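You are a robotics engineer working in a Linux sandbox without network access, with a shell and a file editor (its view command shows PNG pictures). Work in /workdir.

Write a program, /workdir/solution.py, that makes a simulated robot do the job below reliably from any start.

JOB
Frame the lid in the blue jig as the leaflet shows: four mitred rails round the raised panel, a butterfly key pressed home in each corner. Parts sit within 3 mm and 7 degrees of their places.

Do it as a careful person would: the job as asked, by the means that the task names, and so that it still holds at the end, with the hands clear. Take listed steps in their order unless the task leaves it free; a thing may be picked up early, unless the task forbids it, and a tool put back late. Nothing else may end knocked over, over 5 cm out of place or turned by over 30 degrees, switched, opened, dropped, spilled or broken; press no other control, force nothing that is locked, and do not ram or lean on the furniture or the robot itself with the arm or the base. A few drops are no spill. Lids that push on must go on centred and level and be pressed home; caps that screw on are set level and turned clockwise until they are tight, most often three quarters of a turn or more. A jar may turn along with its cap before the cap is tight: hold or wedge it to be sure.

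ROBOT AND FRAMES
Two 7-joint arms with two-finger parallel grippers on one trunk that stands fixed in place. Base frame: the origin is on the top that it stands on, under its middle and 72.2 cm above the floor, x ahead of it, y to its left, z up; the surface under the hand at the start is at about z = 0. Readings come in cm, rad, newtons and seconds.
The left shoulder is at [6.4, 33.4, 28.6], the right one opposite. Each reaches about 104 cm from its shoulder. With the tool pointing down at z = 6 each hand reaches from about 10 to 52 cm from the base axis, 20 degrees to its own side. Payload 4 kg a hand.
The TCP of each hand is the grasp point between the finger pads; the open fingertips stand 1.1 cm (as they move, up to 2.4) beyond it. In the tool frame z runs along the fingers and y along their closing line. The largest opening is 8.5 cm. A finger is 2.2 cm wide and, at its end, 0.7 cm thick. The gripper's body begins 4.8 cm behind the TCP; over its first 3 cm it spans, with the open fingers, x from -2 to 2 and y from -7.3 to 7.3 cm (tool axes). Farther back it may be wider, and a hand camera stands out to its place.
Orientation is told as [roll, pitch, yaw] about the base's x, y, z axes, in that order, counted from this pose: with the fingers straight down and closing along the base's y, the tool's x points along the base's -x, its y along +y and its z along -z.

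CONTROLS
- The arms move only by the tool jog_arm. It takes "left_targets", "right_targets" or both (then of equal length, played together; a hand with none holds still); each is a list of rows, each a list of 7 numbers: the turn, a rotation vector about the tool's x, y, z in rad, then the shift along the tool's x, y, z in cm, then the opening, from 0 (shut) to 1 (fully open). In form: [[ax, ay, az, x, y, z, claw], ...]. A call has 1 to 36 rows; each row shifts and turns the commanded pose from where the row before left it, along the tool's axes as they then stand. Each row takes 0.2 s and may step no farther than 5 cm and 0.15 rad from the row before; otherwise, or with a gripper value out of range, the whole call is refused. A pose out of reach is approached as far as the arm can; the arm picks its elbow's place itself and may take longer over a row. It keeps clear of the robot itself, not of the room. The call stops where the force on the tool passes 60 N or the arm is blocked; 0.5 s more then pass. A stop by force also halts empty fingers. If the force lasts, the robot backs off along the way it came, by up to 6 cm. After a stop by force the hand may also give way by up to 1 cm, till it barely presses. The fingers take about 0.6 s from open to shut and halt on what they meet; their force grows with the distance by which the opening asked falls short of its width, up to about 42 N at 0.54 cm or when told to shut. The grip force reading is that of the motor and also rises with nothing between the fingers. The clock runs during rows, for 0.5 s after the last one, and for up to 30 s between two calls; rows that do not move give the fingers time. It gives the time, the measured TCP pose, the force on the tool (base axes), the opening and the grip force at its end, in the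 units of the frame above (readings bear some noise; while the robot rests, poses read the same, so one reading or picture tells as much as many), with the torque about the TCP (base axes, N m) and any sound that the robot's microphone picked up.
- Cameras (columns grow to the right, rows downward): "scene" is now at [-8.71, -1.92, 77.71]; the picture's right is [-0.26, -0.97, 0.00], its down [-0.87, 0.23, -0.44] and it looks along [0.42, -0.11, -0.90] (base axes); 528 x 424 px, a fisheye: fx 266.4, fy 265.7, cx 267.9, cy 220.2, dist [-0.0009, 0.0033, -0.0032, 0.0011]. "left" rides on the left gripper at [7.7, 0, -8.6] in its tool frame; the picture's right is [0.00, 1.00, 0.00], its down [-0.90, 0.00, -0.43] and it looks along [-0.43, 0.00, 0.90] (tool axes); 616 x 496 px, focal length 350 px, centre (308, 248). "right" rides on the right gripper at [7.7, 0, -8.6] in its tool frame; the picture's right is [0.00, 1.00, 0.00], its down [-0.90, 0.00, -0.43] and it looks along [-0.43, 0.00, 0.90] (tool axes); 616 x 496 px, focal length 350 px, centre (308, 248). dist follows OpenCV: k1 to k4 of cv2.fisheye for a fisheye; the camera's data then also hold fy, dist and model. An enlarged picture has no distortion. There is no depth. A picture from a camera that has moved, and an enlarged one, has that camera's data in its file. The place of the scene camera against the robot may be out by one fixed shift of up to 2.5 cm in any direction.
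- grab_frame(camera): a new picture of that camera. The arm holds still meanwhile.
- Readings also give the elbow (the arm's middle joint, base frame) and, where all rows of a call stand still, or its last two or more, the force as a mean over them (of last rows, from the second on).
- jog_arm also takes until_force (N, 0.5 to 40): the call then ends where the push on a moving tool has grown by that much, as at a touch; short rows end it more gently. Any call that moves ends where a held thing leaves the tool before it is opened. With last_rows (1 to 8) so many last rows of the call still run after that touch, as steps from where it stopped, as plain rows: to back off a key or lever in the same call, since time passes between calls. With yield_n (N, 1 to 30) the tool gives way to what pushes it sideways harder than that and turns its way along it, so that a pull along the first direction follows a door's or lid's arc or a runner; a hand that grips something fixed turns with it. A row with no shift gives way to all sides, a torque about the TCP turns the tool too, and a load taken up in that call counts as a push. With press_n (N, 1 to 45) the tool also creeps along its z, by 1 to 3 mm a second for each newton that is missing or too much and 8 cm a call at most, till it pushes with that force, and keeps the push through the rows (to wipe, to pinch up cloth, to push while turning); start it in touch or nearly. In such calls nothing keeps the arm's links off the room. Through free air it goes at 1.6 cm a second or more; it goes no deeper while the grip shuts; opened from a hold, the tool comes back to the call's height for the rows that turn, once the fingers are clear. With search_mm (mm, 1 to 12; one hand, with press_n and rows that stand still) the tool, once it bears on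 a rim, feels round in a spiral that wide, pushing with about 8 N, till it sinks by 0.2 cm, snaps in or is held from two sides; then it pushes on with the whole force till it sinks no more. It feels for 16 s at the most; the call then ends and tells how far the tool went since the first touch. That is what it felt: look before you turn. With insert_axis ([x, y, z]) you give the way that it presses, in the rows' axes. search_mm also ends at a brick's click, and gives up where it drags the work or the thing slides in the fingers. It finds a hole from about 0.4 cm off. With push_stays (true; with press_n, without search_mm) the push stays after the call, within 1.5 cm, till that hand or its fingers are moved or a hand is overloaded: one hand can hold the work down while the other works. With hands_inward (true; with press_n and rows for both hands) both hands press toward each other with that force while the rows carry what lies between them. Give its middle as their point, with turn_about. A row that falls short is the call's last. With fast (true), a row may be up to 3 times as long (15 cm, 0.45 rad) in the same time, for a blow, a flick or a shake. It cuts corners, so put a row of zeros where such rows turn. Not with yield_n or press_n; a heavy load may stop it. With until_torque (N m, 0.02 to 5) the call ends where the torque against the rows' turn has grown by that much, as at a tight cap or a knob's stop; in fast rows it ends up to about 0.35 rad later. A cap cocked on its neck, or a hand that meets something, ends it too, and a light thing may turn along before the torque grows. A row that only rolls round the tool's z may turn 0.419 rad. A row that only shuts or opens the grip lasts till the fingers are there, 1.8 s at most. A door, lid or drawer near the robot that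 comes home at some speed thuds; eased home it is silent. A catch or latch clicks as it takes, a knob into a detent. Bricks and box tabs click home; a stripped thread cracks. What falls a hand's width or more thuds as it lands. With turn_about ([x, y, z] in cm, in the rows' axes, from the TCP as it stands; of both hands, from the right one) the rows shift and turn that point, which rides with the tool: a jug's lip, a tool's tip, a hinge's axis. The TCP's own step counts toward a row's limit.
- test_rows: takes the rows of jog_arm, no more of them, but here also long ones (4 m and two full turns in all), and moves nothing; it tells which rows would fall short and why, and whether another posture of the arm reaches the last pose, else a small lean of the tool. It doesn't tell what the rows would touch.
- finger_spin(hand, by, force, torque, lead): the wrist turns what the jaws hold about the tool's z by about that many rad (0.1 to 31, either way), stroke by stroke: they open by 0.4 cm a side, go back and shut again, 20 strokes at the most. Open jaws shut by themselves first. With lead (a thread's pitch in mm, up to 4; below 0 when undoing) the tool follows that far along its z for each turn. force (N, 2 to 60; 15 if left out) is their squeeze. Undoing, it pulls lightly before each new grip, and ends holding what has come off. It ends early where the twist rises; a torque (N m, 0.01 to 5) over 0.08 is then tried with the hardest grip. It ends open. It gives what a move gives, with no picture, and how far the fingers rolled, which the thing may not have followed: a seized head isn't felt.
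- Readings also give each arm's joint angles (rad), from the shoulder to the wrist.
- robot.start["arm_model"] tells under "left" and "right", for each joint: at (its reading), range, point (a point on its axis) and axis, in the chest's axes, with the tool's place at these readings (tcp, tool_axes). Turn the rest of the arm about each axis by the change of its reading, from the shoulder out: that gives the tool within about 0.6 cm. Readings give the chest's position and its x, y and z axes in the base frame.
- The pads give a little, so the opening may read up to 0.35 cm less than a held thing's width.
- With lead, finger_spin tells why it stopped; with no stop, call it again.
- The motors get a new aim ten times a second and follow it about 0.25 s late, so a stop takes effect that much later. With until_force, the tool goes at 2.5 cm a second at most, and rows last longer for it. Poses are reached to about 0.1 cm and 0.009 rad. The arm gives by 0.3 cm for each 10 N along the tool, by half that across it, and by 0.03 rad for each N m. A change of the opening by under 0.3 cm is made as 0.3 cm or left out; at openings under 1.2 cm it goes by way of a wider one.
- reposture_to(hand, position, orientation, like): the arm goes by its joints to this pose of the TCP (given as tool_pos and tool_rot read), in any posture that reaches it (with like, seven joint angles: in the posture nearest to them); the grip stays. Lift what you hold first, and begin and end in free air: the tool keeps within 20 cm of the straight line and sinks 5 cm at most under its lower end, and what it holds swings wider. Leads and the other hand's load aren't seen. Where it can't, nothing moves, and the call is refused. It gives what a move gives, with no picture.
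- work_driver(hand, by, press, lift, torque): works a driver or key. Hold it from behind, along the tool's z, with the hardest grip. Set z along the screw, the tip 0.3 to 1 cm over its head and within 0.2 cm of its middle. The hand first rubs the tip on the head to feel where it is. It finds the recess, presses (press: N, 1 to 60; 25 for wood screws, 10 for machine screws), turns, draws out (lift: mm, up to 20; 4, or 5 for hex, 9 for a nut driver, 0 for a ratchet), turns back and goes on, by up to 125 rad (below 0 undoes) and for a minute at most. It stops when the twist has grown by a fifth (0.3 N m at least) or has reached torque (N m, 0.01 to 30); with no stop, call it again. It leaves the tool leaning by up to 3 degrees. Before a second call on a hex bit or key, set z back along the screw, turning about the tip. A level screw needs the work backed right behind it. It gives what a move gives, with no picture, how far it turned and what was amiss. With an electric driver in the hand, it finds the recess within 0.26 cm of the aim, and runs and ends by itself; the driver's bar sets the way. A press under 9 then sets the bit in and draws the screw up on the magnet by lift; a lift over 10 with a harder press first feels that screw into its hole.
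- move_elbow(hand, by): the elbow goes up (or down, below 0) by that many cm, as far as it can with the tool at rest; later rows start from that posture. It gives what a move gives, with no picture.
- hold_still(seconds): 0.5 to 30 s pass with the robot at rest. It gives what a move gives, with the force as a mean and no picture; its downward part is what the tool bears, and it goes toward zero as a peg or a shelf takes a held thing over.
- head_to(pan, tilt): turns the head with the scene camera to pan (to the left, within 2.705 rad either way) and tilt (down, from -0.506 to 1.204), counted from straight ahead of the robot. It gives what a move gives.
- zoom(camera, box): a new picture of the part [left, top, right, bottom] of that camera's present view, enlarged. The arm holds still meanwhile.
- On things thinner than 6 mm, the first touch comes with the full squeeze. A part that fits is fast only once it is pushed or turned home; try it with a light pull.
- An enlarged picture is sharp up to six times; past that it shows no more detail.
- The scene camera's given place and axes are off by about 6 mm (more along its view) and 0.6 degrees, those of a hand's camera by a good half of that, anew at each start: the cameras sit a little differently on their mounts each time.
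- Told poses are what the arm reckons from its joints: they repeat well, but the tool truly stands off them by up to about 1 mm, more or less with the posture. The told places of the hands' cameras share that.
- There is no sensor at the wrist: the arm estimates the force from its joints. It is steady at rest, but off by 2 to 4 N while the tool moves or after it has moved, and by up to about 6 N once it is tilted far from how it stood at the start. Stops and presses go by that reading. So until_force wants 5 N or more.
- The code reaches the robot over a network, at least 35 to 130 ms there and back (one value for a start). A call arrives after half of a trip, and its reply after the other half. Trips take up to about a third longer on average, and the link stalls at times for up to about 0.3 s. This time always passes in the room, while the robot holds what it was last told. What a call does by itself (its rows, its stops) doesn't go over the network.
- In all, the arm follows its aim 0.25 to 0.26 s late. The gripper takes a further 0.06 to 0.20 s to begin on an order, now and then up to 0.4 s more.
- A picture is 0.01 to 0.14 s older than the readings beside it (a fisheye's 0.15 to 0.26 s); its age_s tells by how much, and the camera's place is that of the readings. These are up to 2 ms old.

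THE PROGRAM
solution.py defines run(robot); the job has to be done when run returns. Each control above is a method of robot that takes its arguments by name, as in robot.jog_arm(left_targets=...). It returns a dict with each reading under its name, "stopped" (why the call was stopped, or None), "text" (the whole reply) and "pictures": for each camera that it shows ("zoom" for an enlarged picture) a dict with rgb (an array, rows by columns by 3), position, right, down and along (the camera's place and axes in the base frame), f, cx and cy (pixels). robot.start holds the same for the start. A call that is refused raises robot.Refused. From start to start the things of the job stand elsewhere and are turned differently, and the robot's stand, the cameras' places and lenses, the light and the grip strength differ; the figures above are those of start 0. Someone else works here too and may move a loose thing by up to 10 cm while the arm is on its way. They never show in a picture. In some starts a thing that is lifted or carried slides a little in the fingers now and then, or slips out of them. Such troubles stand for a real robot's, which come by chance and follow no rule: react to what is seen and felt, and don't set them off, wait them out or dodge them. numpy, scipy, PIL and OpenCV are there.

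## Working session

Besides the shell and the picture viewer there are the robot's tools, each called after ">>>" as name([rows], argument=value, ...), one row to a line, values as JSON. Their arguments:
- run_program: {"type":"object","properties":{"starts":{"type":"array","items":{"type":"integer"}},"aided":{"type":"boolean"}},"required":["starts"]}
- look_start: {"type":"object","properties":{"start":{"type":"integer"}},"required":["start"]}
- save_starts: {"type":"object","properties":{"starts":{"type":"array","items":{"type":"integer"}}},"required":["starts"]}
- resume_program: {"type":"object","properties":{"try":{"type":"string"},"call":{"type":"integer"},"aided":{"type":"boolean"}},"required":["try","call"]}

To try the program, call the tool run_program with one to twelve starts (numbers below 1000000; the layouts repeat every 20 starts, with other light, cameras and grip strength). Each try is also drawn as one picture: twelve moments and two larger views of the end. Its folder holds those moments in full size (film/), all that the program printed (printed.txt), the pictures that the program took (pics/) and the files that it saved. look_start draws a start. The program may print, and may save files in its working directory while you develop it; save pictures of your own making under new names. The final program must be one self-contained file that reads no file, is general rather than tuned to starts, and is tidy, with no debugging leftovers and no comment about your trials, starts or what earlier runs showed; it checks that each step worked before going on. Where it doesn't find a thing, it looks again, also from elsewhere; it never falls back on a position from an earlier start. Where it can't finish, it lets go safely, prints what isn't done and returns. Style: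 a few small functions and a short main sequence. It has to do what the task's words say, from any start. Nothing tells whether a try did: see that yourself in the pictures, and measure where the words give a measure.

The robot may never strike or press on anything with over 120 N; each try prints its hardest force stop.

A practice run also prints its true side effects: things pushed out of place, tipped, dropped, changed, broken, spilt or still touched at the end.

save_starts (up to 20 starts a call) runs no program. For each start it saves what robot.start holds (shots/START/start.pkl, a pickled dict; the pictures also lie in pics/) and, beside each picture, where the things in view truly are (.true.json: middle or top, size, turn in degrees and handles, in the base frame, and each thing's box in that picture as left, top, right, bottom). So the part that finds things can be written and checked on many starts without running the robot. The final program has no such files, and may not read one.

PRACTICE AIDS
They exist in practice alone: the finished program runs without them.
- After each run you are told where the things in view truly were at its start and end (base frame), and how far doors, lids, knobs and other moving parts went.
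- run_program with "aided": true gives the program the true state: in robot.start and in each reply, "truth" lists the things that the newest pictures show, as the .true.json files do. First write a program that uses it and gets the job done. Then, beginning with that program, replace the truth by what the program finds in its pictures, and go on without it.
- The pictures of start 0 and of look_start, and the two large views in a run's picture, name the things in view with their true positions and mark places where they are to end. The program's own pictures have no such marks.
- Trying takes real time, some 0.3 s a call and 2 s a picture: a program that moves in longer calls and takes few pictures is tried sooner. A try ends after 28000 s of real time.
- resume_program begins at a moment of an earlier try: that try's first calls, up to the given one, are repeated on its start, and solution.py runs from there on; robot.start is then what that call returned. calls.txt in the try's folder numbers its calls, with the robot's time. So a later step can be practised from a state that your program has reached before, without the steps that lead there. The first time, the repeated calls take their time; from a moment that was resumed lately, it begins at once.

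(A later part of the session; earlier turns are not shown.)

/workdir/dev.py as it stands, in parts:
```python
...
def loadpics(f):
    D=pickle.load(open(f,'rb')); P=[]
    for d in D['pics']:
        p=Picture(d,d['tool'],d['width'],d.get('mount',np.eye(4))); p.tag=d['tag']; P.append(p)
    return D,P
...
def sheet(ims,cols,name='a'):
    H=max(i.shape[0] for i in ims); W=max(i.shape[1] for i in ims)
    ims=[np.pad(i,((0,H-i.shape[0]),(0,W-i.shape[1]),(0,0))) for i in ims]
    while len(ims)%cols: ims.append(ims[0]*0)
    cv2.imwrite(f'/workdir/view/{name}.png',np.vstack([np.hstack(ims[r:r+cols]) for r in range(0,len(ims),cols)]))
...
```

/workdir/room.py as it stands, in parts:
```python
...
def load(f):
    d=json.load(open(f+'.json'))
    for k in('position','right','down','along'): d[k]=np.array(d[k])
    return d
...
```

```bash
cd /workdir && cat src/b_vision.py && cat src/c_arm.py && cat dev.py && cat m.py && cat exp/collect.py
```

```text
# ---------------------------------------------------------------- pictures and edge fitting


class Picture:
    """A picture of the hand camera, with the poses of the camera and the tool as it was taken."""

    def __init__(self, data, tool, width, mount=np.eye(4)):
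        self.rgb = np.asarray(data["rgb"], np.float32)
        self.f, self.centre = data["f"], np.array([data["cx"], data["cy"]]) - 0.5
        axes = np.c_[data["right"], data["down"], data["along"]]
        self.told = pose(Rotation.from_matrix(axes).as_matrix(), data["position"])
        self.tool, self.width, self.blurs = tool, width, {}
        self.remount(mount)

    def remount(self, mount):
        self.camera = self.told @ mount
        self.eye = self.camera[:3, 3]

    def project(self, points):
        """Pixels and depths of points in the base frame."""
        local = apply(inv(self.camera), points)
        depth = np.maximum(local[..., 2], 0.1)
        return self.centre + self.f * local[..., :2] / depth[..., None], depth

    def shows(self, points, hulls=(), margin=0.12):
        """Which points lie in the picture, behind neither the hulls nor the gripper."""
        pixels = self.project(points)[0]
        ok = ((pixels > 4) & (pixels < np.array(self.rgb.shape[1::-1]) - 5)).all(1)
        gripper = [h @ inv(self.tool) for h in gripper_hulls(self.width, margin)]
        ok[ok] = ~hidden(points[ok], self.eye, gripper + list(hulls))
        return ok

    def blurred(self, sigma):
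        """The logarithm of the colours, so that steps in it don't depend on the exposure."""
        if sigma not in self.blurs:
            self.blurs[sigma] = np.log(cv2.GaussianBlur(self.rgb, (0, 0), sigma) + 30)
        return self.blurs[sigma]


def sample(image, pixels):
    flat = pixels.reshape(-1, pixels.shape[-2], 2).astype(np.float32)
    out = cv2.remap(image, flat, None, cv2.INTER_LINEAR, borderMode=cv2.BORDER_REPLICATE)
    return out.reshape(pixels.shape[:-1] + image.shape[2:])


def outline_in(picture, shape, T, hulls=()):
    """The shape's edge points that a picture shows, with their pixels, depths and normals there."""
    points = apply(T, shape.points)
    seen = picture.shows(points, shape.placed(T) + list(hulls))
    points = points[seen]
    pixels, depth = picture.project(points)
    along = picture.project(points + 0.01 * shape.tangents[seen] @ T[:3, :3].T)[0] - pixels
    length = norm(along, axis=1) + 1e-9
    ok = length * depth / picture.f > 0.003
    return points[ok], pixels[ok], depth[ok], (along[:, ::-1] * (1, -1) / length[:, None])[ok]


def edge_offsets(picture, pixels, normals, reach):
    """How far along each normal the best edge within `reach` pixels lies, and how clear it is (0 to 1)."""
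    step = 2 ** int(np.clip(np.round(np.log2(reach / 5)), -1, 3))
    count = int(np.ceil(reach / step)) + 2
    offsets = np.arange(-count, count + 1) * step
    image, line = picture.blurred(max(0.7, 0.8 * step)), pixels[:, None] + offsets[:, None] * normals[:, None]
    along = (normals[:, ::-1] * (1, -1))[:, None] * max(step, 1)
    before, middle, after = (sample(image, line + k * along) for k in (-1, 0, 1))
    across = norm(np.gradient(before + middle + after, axis=1), axis=2) / 3 * max(1 / step, 1)
    slope = across - 0.25 * norm(after - before, axis=2)
    peak = (slope[:, 1:-1] >= slope[:, :-2]) & (slope[:, 1:-1] >= slope[:, 2:])
    merit = peak * np.sqrt(slope[:, 1:-1].clip(0, 0.25)) * np.exp(-(offsets[1:-1] / reach) ** 2)
    rows, best = np.arange(len(pixels)), merit.argmax(1) + 1
    a, b, c = (slope[rows, best + k] for k in (-1, 0, 1))
    fine = np.clip(0.5 * (a - c) / np.minimum(a - 2 * b + c, -1e-6), -0.5, 0.5)
    strength = (merit.max(1) > 0) * b.clip(0)
    return offsets[best] + fine * step, strength ** 2 / (strength ** 2 + 0.025 ** 2)


def edge_terms(picture, shape, T, reach, hulls):
    """Edge misses in cm, their clearness, and their derivatives by a turn about T's origin and a shift."""
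    points, pixels, depth, normals = outline_in(picture, shape, T, hulls)
    if len(points) < 5:
        return np.zeros(0), np.zeros(0), np.zeros((0, 6))
    offset, clear = edge_offsets(picture, pixels, normals, max(2.0, reach * picture.f / np.median(depth)))
    slant = -(normals * (pixels - picture.centre)).sum(1) / picture.f
    push = np.c_[normals, slant] @ picture.camera[:3, :3].T
    return offset * depth / picture.f, clear, np.c_[np.cross(points - T[:3, 3], push), push]


FREE = np.full(6, 1e3)                          # how far a fit may turn (rad) and shift, about the base's axes
LEVEL = np.array([1e-4, 1e-4, 1e3, 1e3, 1e3, 1e3])
FLAT = np.array([1e-4, 1e-4, 1e3, 1e3, 1e3, 1e-3])


def fit(shape, T, pictures, reaches=(0.5, 0.25, 0.12, 0.06), slack=FREE, hulls=()):
    """Pull a pose onto the edges in the pictures. Returns it, with the share of its edges that were met."""
    moved, T = np.zeros(6), T.copy()
    for reach in np.repeat(reaches, 2):
        miss, clear, J = (np.concatenate(t) for t in zip(*(edge_terms(p, shape, T, reach, hulls) for p in pictures)))
        if len(miss) < 20:
            return T, 0.0
        step, stiff = np.zeros(6), (reach / slack) ** 2
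        for scale in (1.0, 0.5, 0.3, 0.3):
            weighted = J.T * clear / (1 + ((miss - J @ step) / (scale * reach)) ** 2)
            step = np.linalg.solve(weighted @ J + np.diag(stiff + 0.05), weighted @ miss - stiff * moved)
        moved += step
        T = pose(from_twist(step)[:3, :3] @ T[:3, :3], T[:3, 3] + step[3:])
    return T, float(np.mean(clear * np.exp(-((miss - J @ step) / (0.7 * reach)) ** 2)))


# ---------------------------------------------------------------- the arm

SHOULDER, UPPER_ARM, FOREARM, HAND = np.array([6.0, -33.0, 28.6]), 42.1, 31.4, 31.0
DOWN = spin(x=180)                                 # fingers down, camera toward +x
ZERO = spin(y=180)                                 # the pose from which the robot counts its angles
CAMERA = shift(7.7, 0, -8.7) @ spin(y=-25.5) @ spin(z=90)
FULL = 8.5                                         # the widest opening
FOLD = [(0.9, 0.75, 0, 0.85, 0, 1.54, 2.2), (1.4, 0.72, 1.0, 1.3, -0.6, 1.42, 2.2),
        (1.8, 0.45, 1.2, 1.8, -0.42, 1.17, 2.4), (1.75, -0.1, 0.4, 2.45, 0, 0.79, 2.8),
        (2.2, -0.1, 0, 2.45, 0, 0.79, 2.9), (2.8, 0.15, 0, 2.2, 0, 0.8, 2.9)]


class Failed(Exception):
    """A step didn't work."""


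def facing(azimuth, pitch=0.0):
    """Fingers down with the camera toward an azimuth; pitch swings the fingertips that way."""
    return spin(z=azimuth) @ spin(y=-pitch) @ DOWN


def wrist(T):
    return T[:3, 3] - HAND * T[:3, 2] - SHOULDER


def lean_and_azimuth(T):
    """The tool's lean from the vertical, and its camera's azimuth counted so that the last joint stays in range."""
    axis = np.cross((0, 0, -1), T[:3, 2])
    lean = axis / max(norm(axis), 1e-9) * np.degrees(np.arctan2(norm(axis), -T[2, 2]))
    heading = bearing(wrist(T))
    return lean, heading + wrap(bearing((spin(*-lean) @ T)[:3, 0]) - heading)


def strain(T):
    """How awkward a tool pose is for the right arm with its elbow up; infinite out of reach."""
    w = wrist(T)
    span = norm(w)
    if not 25.5 < span < 72.5 or norm(w[:2]) < 17:
        return np.inf
    drop = np.arccos((span ** 2 + FOREARM ** 2 - UPPER_ARM ** 2) / (2 * span * FOREARM)) - np.arcsin(w[2] / span)
    forearm = np.r_[np.cos(drop) * w[:2] / norm(w[:2]), -np.sin(drop)]
    bend = np.degrees(np.arccos(np.clip(forearm @ T[:3, 2], -1, 1)))
    swing = abs(lean_and_azimuth(T)[1] - bearing(w))
    if bend > 112 or swing > 168:
        return np.inf
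    over = lambda value, limit, scale: max(0.0, (value - limit) / scale) ** 2
    return over(swing, 100, 40) + over(20, bend, 8) + over(bend, 95, 12) + over(span, 66, 4) + over(29, span, 3)


def path(A, B, step=4.0):
    """Poses from A to B along a line, bent outward where it passes near the arm's own foot."""
    (lean0, azimuth0), (lean1, azimuth1) = lean_and_azimuth(A), lean_and_azimuth(B)
    a, b = A[:3, 3] - SHOULDER, B[:3, 3] - SHOULDER
    n = int(np.ceil(max(1e-6, norm(b - a) / step, (abs(azimuth1 - azimuth0) + norm(lean1 - lean0)) / 8)))
    poses = []
    for f in np.arange(1, n + 1) / n:
        p = a + (b - a) * f
        p[:2] *= max(1, min(norm(a[:2]), norm(b[:2]), 30) / norm(p[:2]))
        turn = spin(*(lean0 + (lean1 - lean0) * f)) @ facing(azimuth0 + (azimuth1 - azimuth0) * f)
        poses.append(shift(*(p + SHOULDER)) @ turn)
    return poses


def fold_left_arm(robot):
    """Swing the idle arm out from under the shelf, fold it and put it behind the mast."""
    model = robot.start["arm_model"]["left"]
    for joints in FOLD:
        T = shift(*robot.start["chest position"])
        for point, axis, angle in zip(model["point"], model["axis"], np.subtract(joints, model["at"])):
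            T = T @ shift(*point) @ spin(*np.degrees(angle) * np.array(axis)) @ inv(shift(*point))
        T = T @ pose(np.array(model["tool_axes"]).T, model["tcp"])
        angles = Rotation.from_matrix((T @ inv(ZERO))[:3, :3]).as_euler("xyz")
        reply = robot.reposture_to(hand="left", position=T[:3, 3].tolist(), orientation=angles.tolist(), like=list(joints))
        if reply["stopped"]:
            raise Failed("the left arm was stopped: " + reply["stopped"])


class Arm:
    """The right arm, its gripper and its camera."""

    def __init__(self, robot):
        self.robot, self.opening, self.mount = robot, FULL, np.eye(4)
        self.read(robot.start)
        self.aim = self.tool

    def read(self, reply):
        self.tool = pose(Rotation.from_euler("xyz", reply["right_tool_rot"]).as_matrix(), reply["right_tool_pos"]) @ ZERO
        self.width, self.force = reply["right_gripper_width"], np.array(reply["right_force"])
        self.reply = reply

    def rows(self, poses):
        return [[*to_twist(inv(A) @ B).tolist(), self.opening / FULL] for A, B in zip([self.aim] + poses, poses)]

    def follow(self, poses, **options):
        """Move through the poses. Returns whether the last one was reached."""
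        for i in range(0, len(poses), 36):
            part = poses[i:i + 36]
            self.read(self.robot.jog_arm(right_targets=self.rows(part), **options))
            distance, angle = apart(self.tool, part[-1])
            if self.reply["stopped"] or distance > 0.4 or angle > 1.5:
                self.aim = self.tool
                return False
            self.aim = part[-1]
        return True

    def move(self, T, step=4.0, **options):
        return self.follow(path(self.aim, T, step), **options)

    def set_opening(self, opening):
        self.opening = float(np.clip(opening, 0, FULL))
        self.follow([self.aim] * 2)

    def picture(self, point=None, times=1.0):
        """A new picture; with a point, one enlarged about it."""
        if point is None:
            data = self.robot.grab_frame(camera="right")["pictures"]["right"]
        else:
            lens = self.robot.start["pictures"]["right"]
            local, size = apply(inv(self.tool @ CAMERA @ self.mount), point), np.array(lens["rgb"].shape[1::-1])
            half = size / times / 2
            middle = np.clip((lens["cx"], lens["cy"]) + lens["f"] * local[:2] / local[2], half, size - half)
            box = np.r_[middle - half, middle + half].round().astype(int).tolist()
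            data = self.robot.zoom(camera="right", box=box)["pictures"]["zoom"]
        return Picture(data, self.tool, self.width, self.mount)


def viewpoint(point, azimuth, pitch, distance):
    """The tool pose that shows a point from a distance, just above the fingers in the picture."""
    turn = facing(azimuth, pitch)
    return shift(*(point - apply(turn @ CAMERA, distance * np.array([0, -0.2, 0.98])))) @ turn
import glob,pickle,sys,time
for f in sorted(glob.glob('/workdir/src/[a-y]_*.py')): exec(compile(open(f).read(),f,'exec'))
np.set_printoptions(precision=3,suppress=True,linewidth=200)
def loadpics(f):
    D=pickle.load(open(f,'rb')); P=[]
    for d in D['pics']:
        p=Picture(d,d['tool'],d['width'],d.get('mount',np.eye(4))); p.tag=d['tag']; P.append(p)
    return D,P
def draw(p,items,k=1,crop=None,hulls=()):
    im=np.clip(p.rgb[...,::-1]*min(2,130/p.rgb.mean()),0,255).astype(np.uint8)
    x0=y0=0
    if crop is not None:
        c=p.project(np.array([crop[0]]))[0][0]; r=crop[1]; x0,y0=int(c[0]-r),int(c[1]-r)
        im=cv2.warpAffine(im,np.array([[1,0,-x0],[0,1,-y0]],float),(2*r,2*r))
    im=cv2.resize(im,None,fx=k,fy=k,interpolation=cv2.INTER_CUBIC)
    for i,(s,T) in enumerate(items):
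        for u,v in (outline_in(p,s,T,hulls)[1]-[x0,y0]+.5)*k-.5:
            if 0<=u<im.shape[1]-1 and 0<=v<im.shape[0]-1: im[int(round(v)),int(round(u))]=[(0,255,0),(255,0,255),(0,255,255),(255,255,0),(0,0,255)][i%5]
    return im
def sheet(ims,cols,name='a'):
    H=max(i.shape[0] for i in ims); W=max(i.shape[1] for i in ims)
    ims=[np.pad(i,((0,H-i.shape[0]),(0,W-i.shape[1]),(0,0))) for i in ims]
    while len(ims)%cols: ims.append(ims[0]*0)
    cv2.imwrite(f'/workdir/view/{name}.png',np.vstack([np.hstack(ims[r:r+cols]) for r in range(0,len(ims),cols)]))
def show(T): return f'{T[:3,3]} yaw {bearing(T[:3,0]):.2f} up {T[:3,2]}'
import sys,cv2,numpy as np
out,cols,sc=sys.argv[1],int(sys.argv[2]),float(sys.argv[3])
I=[cv2.imread(f) for f in sys.argv[4:]]
H=max(i.shape[0] for i in I); W=max(i.shape[1] for i in I)
I=[np.pad(i,((0,H-i.shape[0]),(0,W-i.shape[1]),(0,0))) for i in I]
while len(I)%cols: I.append(I[0]*0)
m=np.vstack([np.hstack(I[r:r+cols]) for r in range(0,len(I),cols)])
cv2.imwrite('view/'+out+'.png',cv2.resize(m,None,fx=sc,fy=sc,interpolation=cv2.INTER_AREA))


import pickle
def run(robot):
    pics=[]
    def shot(tag,P=None,k=1):
        p=arm.picture(P,k); C=p.told
        pics.append(dict(rgb=p.rgb.astype(np.uint8),f=p.f,cx=p.centre[0]+.5,cy=p.centre[1]+.5,right=C[:3,0],down=C[:3,1],along=C[:3,2],position=C[:3,3],tool=p.tool,width=p.width,tag=tag))
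    def go(T):
        ok=arm.move(T)
        if not ok: print('SHORT',T[:3,3].round(1),lean_and_azimuth(T),apart(arm.tool,T),arm.reply['right_joint angles'],arm.reply['text'].split('head pan')[1][20:300])
        return ok
    fold_left_arm(robot); arm=Arm(robot)
    tr=robot.start['truth']
    for x,y,az in ((53,-43,-45),(36,-23,-45),(40,-27,135),(25,-10,135)):
        go(shift(x,y,28)@facing(az,25)); shot('survey')
    def views(P,dist,tag,k,n=2,best=0,pitches=(-15,-5,0,5,15,25,35)):
        used=[]
        for i in range(n):
            C=[(strain(viewpoint(P,az,pi,dist))+.03*abs(pi-best)+(abs(lean_and_azimuth(viewpoint(P,az,pi,dist))[1]-lean_and_azimuth(arm.aim)[1])/200)+sum(9 for u in used if abs(wrap(az-u))<85),az,pi) for az in range(-180,180,15) for pi in pitches]
            c,az,pi=min(C); used.append(az)
            go(viewpoint(P,az,pi,dist)); shot(tag)
            if k>1: shot(tag+'z',P,k)
    J=[t for t in tr if 'jig' in t['name']][0]
    for i,t in enumerate(tr):
        if 'short' in t['name'] and t['centre'][1]>0: views(np.array(t['centre']),24,f'short{i}',1)
    t=[t for t in tr if 'long' in t['name']][0]; views(np.array(t['centre']),26,'long',1)
    views(np.array(J['centre']),34,'jig',1,3,5)
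    t=[t for t in tr if 'panel' in t['name']][0]; views(np.array(t['centre']),24,'panel',1)
    for i,t in enumerate(tr):
        if 'key' in t['name']:
            views(np.array(t['centre']),24,f'key{i}',2.5 if t['centre'][2]<2 else 1,2,-15)
    pickle.dump(dict(pics=pics,truth=tr),open('data.pkl','wb'))
```

```bash
cd /workdir && cat ba.py && echo ------- && cat ba2.py && echo ---- && cat tab.py && python tab.py | head -80; python -c "
import pickle
D=pickle.load(open('data/s7.pkl','rb'))
for t in D['truth']: print(t)
"
```

```text
from dev import *
def jig(v):
    a,b,c,d,e,f,h,X,Y,H=v
    base=rectangle(-X,X,-Y,Y)
    edges,hulls=prism_edges(base,-H,0)[:8],[hull(base,-H,0)]
    for x,y in itertools.product((1,-1),repeat=2):
        edges+=prism_edges(np.array([(a,b),(e,b),(e,d),(c,d),(c,f),(a,f)])*(x,y),0,h)[6:12]
        hulls+=[hull(rectangle(e*x,c*x,b*y,d*y),0,h),hull(rectangle(a*x,c*x,f*y,d*y),0,h)]
    return edges,hulls
def ba(P,maker,v0,Ts,mount,free_mount=True,free_f=True,reaches=(.5,.25,.12,.08,.08),free_dims=True):
    v=np.array(v0,float); fs=0; f0=[p.f for p in P]; v0=v.copy()
    E0=np.array(maker(v)[0],float); n=np.maximum(2,np.round(norm(E0[:,1]-E0[:,0],axis=1)/.15)).astype(int)
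    idx=np.repeat(np.arange(len(n)),n); fr=np.concatenate([(np.arange(k)+1)/(k+1) for k in n])[:,None]
    def pts(v):
        E=np.array(maker(v)[0],float); return E[idx,0]*(1-fr)+E[idx,1]*fr
    for r in reaches:
        obs=[]; e,h=maker(v); S=Shape('',e,h,1,[]); S.points=pts(v); S.tangents=(E0[idx,1]-E0[idx,0]); S.tangents/=norm(S.tangents,axis=1)[:,None]
        for p,f in zip(P,f0):
            p.remount(mount); p.f=f*(1+fs)
            for k,T in enumerate(Ts):
                W,px,dep,nr=outline_in(p,S,T)
                if len(W)<30: continue
                off,cl=edge_offsets(p,px,nr,max(2,r*p.f/np.median(dep)))
                from scipy.spatial import cKDTree
                ii=cKDTree(apply(T,S.points)).query(W)[1]
                obs.append((p,f,k,ii,px+off[:,None]*nr,nr,cl,dep))
        def res(x):
            M=mount@from_twist(x[:6]); Q=pts(v+x[7:7+len(v)]); out=[]
            for p,f,k,ii,q,nr,cl,dep in obs:
                L=apply(inv(p.told@M)@Ts[k]@from_twist(x[7+len(v)+6*k:][:6]),Q[ii])
                out.append(((p.centre+f*(1+fs+x[6])*L[:,:2]/L[:,2:]-q)*nr).sum(1)*np.sqrt(cl)*dep/f)
            return np.concatenate(out+[x[:6]*(1e-3 if free_mount else 1e3),x[6:7]*(1e-3 if free_f else 1e4),(v+x[7:7+len(v)]-v0)*(.1 if free_dims else 1e3)])
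        s=optimize.least_squares(res,np.zeros(7+len(v)+6*len(Ts)),loss='cauchy',f_scale=r*.25,max_nfev=8,x_scale='jac'); x=s.x
        mount=mount@from_twist(x[:6]); fs+=x[6]; Ts=[T@from_twist(x[7+len(v)+6*k:][:6]) for k,T in enumerate(Ts)]; v=v+x[7:7+len(v)]
    for p,f in zip(P,f0): p.f=f*(1+fs); p.remount(mount)
    return v,Ts,mount,fs,np.median(np.abs(s.fun))
if __name__=='__main__':
  for s in (7,20,1,3,9,12):
    D,P=loadpics(f'data/s{s}.pkl'); J=[t for t in D['truth'] if 'jig' in t['name']][0]
    T=shift(*J['centre'][:2],3.2)@spin(z=J['yaw'])
    v,Ts,M,fs,r=ba([p for p in P if p.tag in('survey','jig','long','panel')],jig,[12.65,6.65,14.4,8.4,8.6,3.6,.9,15,9,2],[T],np.eye(4))
    print(s,v,'f',round(fs,4),'res',round(r,4),'\n   ',to_twist(M),show(Ts[0]),J['centre'],J['yaw'])
-------
from ba import *
def panel(v):
    X,Y,h0,a,b,h1,dx,dy=v
    body,field=rectangle(-X,X,-Y,Y),rectangle(-a,a,-b,b); D=np.array([(dx,0),(0,dy),(-dx,0),(0,-dy)])
    return prism_edges(body,-1.4,h0)+prism_edges(field,h0,h1)+prism_edges(D,0,h1)[4:8],[hull(body,-1.4,h0),hull(field,h0,h1)]
def rail(v):
    tip,W,h,n0,n1,dep,c=v; middle=tip-W
    notch=[(c-n0,0),(c-n1,dep),(c+n1,dep),(c+n0,0)]
    end=[(tip-2*W,-W)]+[(middle+(a-d)/2**.5,(a+d)/2**.5) for a,d in notch]+[(tip,W)]
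    o=np.array(end+[(-x,y) for x,y in end[::-1]])
    return prism_edges(o,-h,.9),[hull(o[[0,5,6,11]],-h,.9)]
for s in (7,20,1,3,9,12):
    D,P=loadpics(f'data/s{s}.pkl'); J=[t for t in D['truth'] if 'jig' in t['name']][0]
    T=shift(*J['centre'][:2],3.2)@spin(z=J['yaw'])
    v,Ts,M,fs,r=ba([p for p in P if p.tag in('survey','jig','long','panel')],jig,[12.56,6.56,14.3,8.3,8.53,3.53,.9,15,9,1.55],[T],np.eye(4),free_f=False,free_dims=False)
    t=[t for t in D['truth'] if 'panel' in t['name']][0]; T=shift(*t['centre'])@spin(z=t['yaw'])
    v,Ts,_,_,r=ba([p for p in P if p.tag=='panel'],panel,[8.85,2.85,.4,8.25,2.25,1.4,3.9,1.3],[T],M,False,False,(.4,.25,.12,.08,.08))
    print(s,v,round(r,3),show(Ts[0]),t['centre'],t['yaw'])
    t=[t for t in D['truth'] if 'long' in t['name']][0]; T=shift(*t['centre'])@spin(z=t['yaw'])
    Q=[p for p in P if p.tag=='long']
    for p in Q: p.remount(M)
    T=max((fit(LONG,T@spin(z=a),Q) for a in (0,180)),key=lambda r:r[1])[0]
    v,Ts,_,_,r=ba(Q,rail,[12.5,1.8,.9,.425,.775,1.22,0],[T],M,False,False,(.25,.12,.08,.08))
    print('   ',v,round(r,3),show(Ts[0]),t['centre'],t['yaw'])
----
import json,pickle,glob
for s in range(20):
    st=pickle.load(open(f'shots/{s}/start.pkl','rb'))
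    print('==',s,st['left_tool_pos'],st['right_tool_pos'],st['head pan, tilt'],st['chest position'], st['pictures']['left']['f'], st['pictures']['left']['rgb'].shape)
    seen=[]
    for c in ['scene','left','right']:
        for t in json.load(open(f'shots/{s}/pics/000_{c}.true.json'))['things']:
            k=(t['name'],tuple(t['centre']))
            if k in seen: continue
            seen.append(k)
            print('  ',t['name'][:16].ljust(16),t['centre'],t['size'],t['yaw'],t['tilt'], {a:b for a,b in t.items() if a not in('name','centre','size','yaw','tilt','foot_top_z','box')} or '')
== 0 [53.41, -9.67, 26.09] [36.16, -53.96, 36.57] [-0.258, 1.119] [0.01, -0.01, 28.57] 349.5 (496, 616, 3)
   blue framing jig [37.4, -26.5, 2.7] [30.0, 18.0, 2.9] -148.0 0 
   long mitred rail [27.2, -12.5, 2.1] [25.0, 3.6, 1.8] -131.0 0 
   short mitred rai [8.3, -7.4, 2.1] [13.0, 3.6, 1.8] 45.0 0 
   long mitred rail [17.7, -8.2, 2.1] [25.0, 3.6, 1.8] 45.0 0 
   short mitred rai [27.2, 10.3, 1.8] [13.0, 3.6, 1.8] -26.0 21 
   raised pine pane [50.9, -44.6, 2.6] [17.7, 5.7, 2.8] 45.0 0 
   maple butterfly  [54.2, -49.0, 2.4] [2.4, 1.4, 2.4] -2.0 0 
   maple butterfly  [44.4, -55.9, 1.2] [2.4, 1.4, 2.4] -117.0 0 
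   maple butterfly  [65.5, -58.5, 0.7] [2.4, 1.4, 2.4] 11.0 90 
   maple butterfly  [69.0, -52.5, 2.4] [2.4, 1.4, 2.4] 177.0 0 
   framed lid leafl [58.7, -6.4, 13.3] [42.0, 19.3, 26.5] -45.0 0 
   lid parts board  [39.2, -25.8, 0.6] [80.0, 32.0, 1.2] -45.0 0 
== 1 [54.31, -2.39, 28.57] [46.53, -48.0, 26.09] [0.016, 1.168] [0.0, 0.0, 28.59] 349.5 (496, 616, 3)
   blue framing jig [33.6, -31.5, 2.7] [30.0, 18.0, 2.9] -45.0 0 
   long mitred rail [19.2, -16.8, 2.1] [25.0, 3.6, 1.8] 45.0 0 
   short mitred rai [4.8, -10.9, 2.1] [13.0, 3.6, 1.8] 45.0 0 
   long mitred rail [14.1, -11.7, 2.1] [25.0, 3.6, 1.8] 45.0 0 
   short mitred rai [20.9, 3.5, 2.1] [13.0, 3.6, 1.8] -143.0 0 
   raised pine pane [47.4, -48.1, 2.6] [17.7, 5.7, 2.8] 45.0 0 
   maple butterfly  [44.6, -65.5, 0.7] [2.4, 1.4, 2.4] -32.0 90 
   maple butterfly  [45.1, -61.0, 2.4] [2.4, 1.4, 2.4] 121.0 0 
   maple butterfly  [59.4, -44.7, 2.4] [2.4, 1.4, 2.4] 86.0 0 
   maple butterfly  [59.3, -51.7, 2.4] [2.4, 1.4, 2.4] -157.0 0 
   framed lid leafl [55.1, -9.9, 13.3] [42.0, 19.3, 26.5] -45.0 0 
   lid parts board  [35.7, -29.4, 0.6] [80.0, 32.0, 1.2] -45.0 0 
== 2 [37.59, -0.79, 25.94] [42.81, -61.84, 25.93] [-0.267, 1.201] [-0.02, -0.01, 28.57] 349.5 (496, 616, 3)
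   blue framing jig [40.7, -24.4, 2.7] [30.0, 18.0, 2.9] -45.0 0 
   long mitred rail [26.3, -9.8, 2.1] [25.0, 3.6, 1.8] 45.0 0 
   short mitred rai [11.9, -3.8, 2.1] [13.0, 3.6, 1.8] 45.0 0 
   long mitred rail [21.2, -4.7, 2.1] [25.0, 3.6, 1.8] 45.0 0 
   short mitred rai [29.6, 13.4, 2.1] [13.0, 3.6, 1.8] -38.0 0 
   raised pine pane [54.4, -41.0, 2.6] [17.7, 5.7, 2.8] 45.0 0 
   maple butterfly  [63.9, -56.7, 2.4] [2.4, 1.4, 2.4] -111.0 0 
   maple butterfly  [51.4, -56.9, 1.2] [2.4, 1.4, 2.4] -75.0 0 
   maple butterfly  [70.8, -45.3, 2.4] [2.4, 1.4, 2.4] 54.0 0 
   maple butterfly  [66.5, -39.8, 2.4] [2.4, 1.4, 2.4] -175.0 0 
   framed lid leafl [62.7, -3.4, 13.3] [42.0, 19.3, 26.5] -45.0 0 
   lid parts board  [42.8, -22.3, 0.6] [80.0, 32.0, 1.2] -45.0 0 
== 3 [54.29, -1.14, 33.01] [42.97, -61.84, 27.8] [-0.552, 1.189] [-0.0, -0.01, 28.6] 349.5 (496, 616, 3)
   blue framing jig [39.1, -24.8, 2.6] [30.0, 18.0, 2.9] 44.0 0 
   long mitred rail [29.8, -13.3, 2.1] [25.0, 3.6, 1.8] 45.0 0 
   short mitred rai [15.4, -7.4, 2.1] [13.0, 3.6, 1.8] 45.0 0 
   long mitred rail [24.7, -8.2, 2.1] [25.0, 3.6, 1.8] 45.0 0 
   short mitred rai [23.0, 9.3, 1.8] [13.0, 3.6, 1.8] 9.0 17 
   raised pine pane [58.0, -44.6, 2.6] [17.7, 5.7, 2.8] 45.0 0 
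   maple butterfly  [61.9, -63.7, 2.4] [2.4, 1.4, 2.4] 176.0 0 
   maple butterfly  [67.2, -55.9, 2.4] [2.4, 1.4, 2.4] -90.0 0 
   maple butterfly  [71.8, -45.1, 2.4] [2.4, 1.4, 2.4] -112.0 0 
   maple butterfly  [64.3, -46.1, 2.4] [2.4, 1.4, 2.4] 77.0 0 
   framed lid leafl [65.7, -6.4, 13.3] [42.0, 19.3, 26.5] -45.0 0 
   lid parts board  [46.3, -25.8, 0.6] [80.0, 32.0, 1.2] -45.0 0 
== 4 [54.3, -0.61, 34.83] [31.59, -48.51, 26.07] [-0.016, 1.18] [0.0, -0.01, 28.61] 349.5 (496, 616, 3)
   blue framing jig [40.7, -24.4, 2.7] [30.0, 18.0, 2.9] -45.0 0 
   long mitred rail [26.3, -9.8, 2.1] [25.0, 3.6, 1.8] 45.0 0 
   short mitred rai [11.9, -3.8, 2.1] [13.0, 3.6, 1.8] 45.0 0 
   long mitred rail [21.2, -4.7, 2.1] [25.0, 3.6, 1.8] 45.0 0 
   short mitred rai [26.2, 15.2, 2.1] [13.0, 3.6, 1.8] -116.0 0 
   raised pine pane [54.4, -41.0, 2.6] [17.7, 5.7, 2.8] 45.0 0 
   maple butterfly  [63.7, -62.0, 1.2] [2.4, 1.4, 2.4] -81.0 0 
   maple butterfly  [55.0, -51.5, 2.4] [2.4, 1.4, 2.4] -18.0 0 
   maple butterfly  [64.3, -40.4, 2.4] [2.4, 1.4, 2.4] 106.0 0 
   maple butterfly  [72.5, -44.4, 2.4] [2.4, 1.4, 2.4] 37.0 0 
   framed lid leafl [62.2, -2.9, 13.3] [42.0, 19.3, 26.5] -45.0 0 
   lid parts board  [42.8, -22.3, 0.6] [80.0, 32.0, 1.2] -45.0 0 
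== 5 [54.29, -2.58, 30.54] [41.69, -44.95, 33.74] [-0.539, 1.012] [0.01, 0.01, 28.56] 349.5 (496, 616, 3)
   blue framing jig [43.8, -27.8, 2.7] [30.0, 18.0, 2.9] 48.0 0 
   long mitred rail [26.3, -9.8, 2.1] [25.0, 3.6, 1.8] 45.0 0 
   short mitred rai [11.9, -3.8, 2.1] [13.0, 3.6, 1.8] 45.0 0 
   long mitred rail [21.2, -4.7, 2.1] [25.0, 3.6, 1.8] 45.0 0 
   short mitred rai [23.2, 7.5, 2.1] [13.0, 3.6, 1.8] 45.0 0 
   raised pine pane [49.0, -46.0, 2.6] [17.7, 5.7, 2.8] -144.0 0 
   maple butterfly  [54.6, -55.4, 2.4] [2.4, 1.4, 2.4] -43.0 0 
   maple butterfly  [56.3, -51.9, 2.4] [2.4, 1.4, 2.4] -63.0 0 
   maple butterfly  [67.4, -38.6, 2.4] [2.4, 1.4, 2.4] 157.0 0 
   maple butterfly  [62.8, -42.6, 2.4] [2.4, 1.4, 2.4] 86.0 0 
   framed lid leafl [61.3, -2.4, 13.3] [42.0, 19.3, 26.5] -45.0 0 
   lid parts board  [42.8, -22.3, 0.6] [80.0, 32.0, 1.2] -45.0 0 
== 6 [53.91, -6.51, 31.28] [39.53, -45.73, 30.11] [-0.401, 1.201] [0.01, 0.02, 28.58] 349.5 (496, 616, 3)
   blue framing jig [39.1, -22.8, 2.7] [30.0, 18.0, 2.9] 46.0 0 
{'name': 'blue framing jig', 'centre': [40.7, -24.4, 2.7], 'size': [30.0, 18.0, 2.9], 'yaw': -45.0, 'tilt': 0, 'foot_top_z': [1.2, 4.1]}
{'name': 'long mitred rail', 'centre': [26.3, -9.8, 2.1], 'size': [25.0, 3.6, 1.8], 'yaw': 45.0, 'tilt': 0, 'foot_top_z': [1.2, 3.0]}
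{'name': 'short mitred rail', 'centre': [11.9, -3.8, 2.1], 'size': [13.0, 3.6, 1.8], 'yaw': 45.0, 'tilt': 0, 'foot_top_z': [1.2, 3.0]}
{'name': 'long mitred rail', 'centre': [23.1, -1.6, 2.1], 'size': [25.0, 3.6, 1.8], 'yaw': 50.0, 'tilt': 0, 'foot_top_z': [1.2, 3.0]}
{'name': 'short mitred rail', 'centre': [17.1, 9.6, 2.0], 'size': [13.0, 3.6, 1.8], 'yaw': 102.0, 'tilt': 14, 'foot_top_z': [-0.5, 4.4]}
{'name': 'raised pine panel', 'centre': [51.3, -42.7, 2.6], 'size': [17.7, 5.7, 2.8], 'yaw': -144.0, 'tilt': 0, 'foot_top_z': [1.2, 4.0]}
{'name': 'maple butterfly key', 'centre': [68.4, -57.9, 1.2], 'size': [2.4, 1.4, 2.4], 'yaw': 81.0, 'tilt': 90, 'foot_top_z': [0.0, 2.4]}
{'name': 'maple butterfly key', 'centre': [65.0, -59.5, 1.2], 'size': [2.4, 1.4, 2.4], 'yaw': -98.0, 'tilt': 0, 'foot_top_z': [0.0, 2.4]}
{'name': 'maple butterfly key', 'centre': [72.9, -46.5, 2.4], 'size': [2.4, 1.4, 2.4], 'yaw': 149.0, 'tilt': 0, 'foot_top_z': [1.2, 3.6]}
{'name': 'maple butterfly key', 'centre': [72.5, -54.3, 0.7], 'size': [2.4, 1.4, 2.4], 'yaw': 35.0, 'tilt': 90, 'foot_top_z': [0.0, 1.4]}
{'name': 'framed lid leaflet', 'centre': [62.2, -2.9, 13.3], 'size': [42.0, 19.3, 26.5], 'yaw': -45.0, 'tilt': 0, 'foot_top_z': [0.0, 26.5]}
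{'name': 'lid parts board', 'centre': [42.8, -22.3, 0.6], 'size': [80.0, 32.0, 1.2], 'yaw': -45.0, 'tilt': 0, 'foot_top_z': [0.0, 1.2]}Traceback (most recent call last):
  File "/workdir/tab.py", line 11, in <module>
    print('  ',t['name'][:16].ljust(16),t['centre'],t['size'],t['yaw'],t['tilt'], {a:b for a,b in t.items() if a not in('name','centre','size','yaw','tilt','foot_top_z','box')} or '')
    ~~~~~^^^^^^^^^^^^^^^^^^^^^^^^^^^^^^^^^^^^^^^^^^^^^^^^^^^^^^^^^^^^^^^^^^^^^^^^^^^^^^^^^^^^^^^^^^^^^^^^^^^^^^^^^^^^^^^^^^^^^^^^^^^^^^^^^^^^^^^^^^^^^^^^^^^^^^^^^^^^^^^^^^^^^^^^^^^^^^
BrokenPipeError: [Errno 32] Broken pipe
```

View /workdir/start0/pics/000_scene.png

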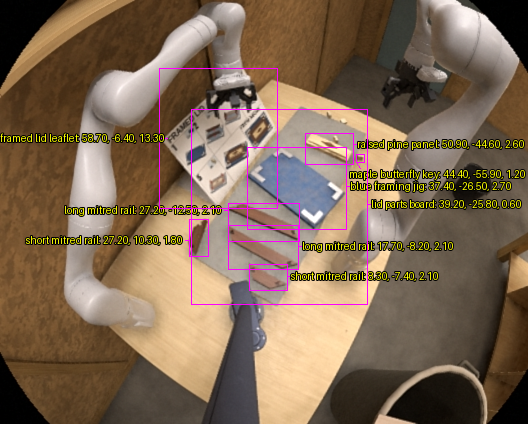

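```bash
cd /workdir && cat > t2.py <<'E'
from dev import *
ims=[]
for s in (7,17,27):
    D,P=loadpics(f'data/s{s}.pkl')
    ims+=[cv2.resize(p.rgb[...,::-1].astype(np.uint8),None,fx=.8,fy=.8,interpolation=cv2.INTER_AREA) for p in P if p.tag=='survey']
sheet(ims,4)
E
python t2.py; ls view runs/003_start0/pics runs/004_start0/pics
```

```text
runs/003_start0/pics:
000_left.json
000_left.png
000_right.json
000_right.png
000_scene.json
000_scene.png
003_scene.json
003_scene.png
004_zoom.json
004_zoom.png
006_right.json
006_right.png
008_right.json
008_right.png
009_zoom.json
009_zoom.png
010_zoom.json
010_zoom.png
011_zoom.json
011_zoom.png
012_zoom.json
012_zoom.png
013_zoom.json
013_zoom.png
014_zoom.json
014_zoom.png

runs/004_start0/pics:
000_left.json
000_left.png
000_right.json
000_right.png
000_scene.json
000_scene.png
002_scene.json
002_scene.png
004_scene.json
004_scene.png
006_scene.json
006_scene.png
008_scene.json
008_scene.png
013_right.json
013_right.png
014_zoom.json
014_zoom.png
015_zoom.json
015_zoom.png
016_zoom.json
016_zoom.png
018_right.json
018_right.png
020_right.json
020_right.png
023_right.json
023_right.png
025_right.json
025_right.png
026_zoom.json
026_zoom.png
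027_zoom.json
027_zoom.png

view:
a.png
b.png
leaf_a.png
leaf_b.png
scenes0.png
scenes1.png
```

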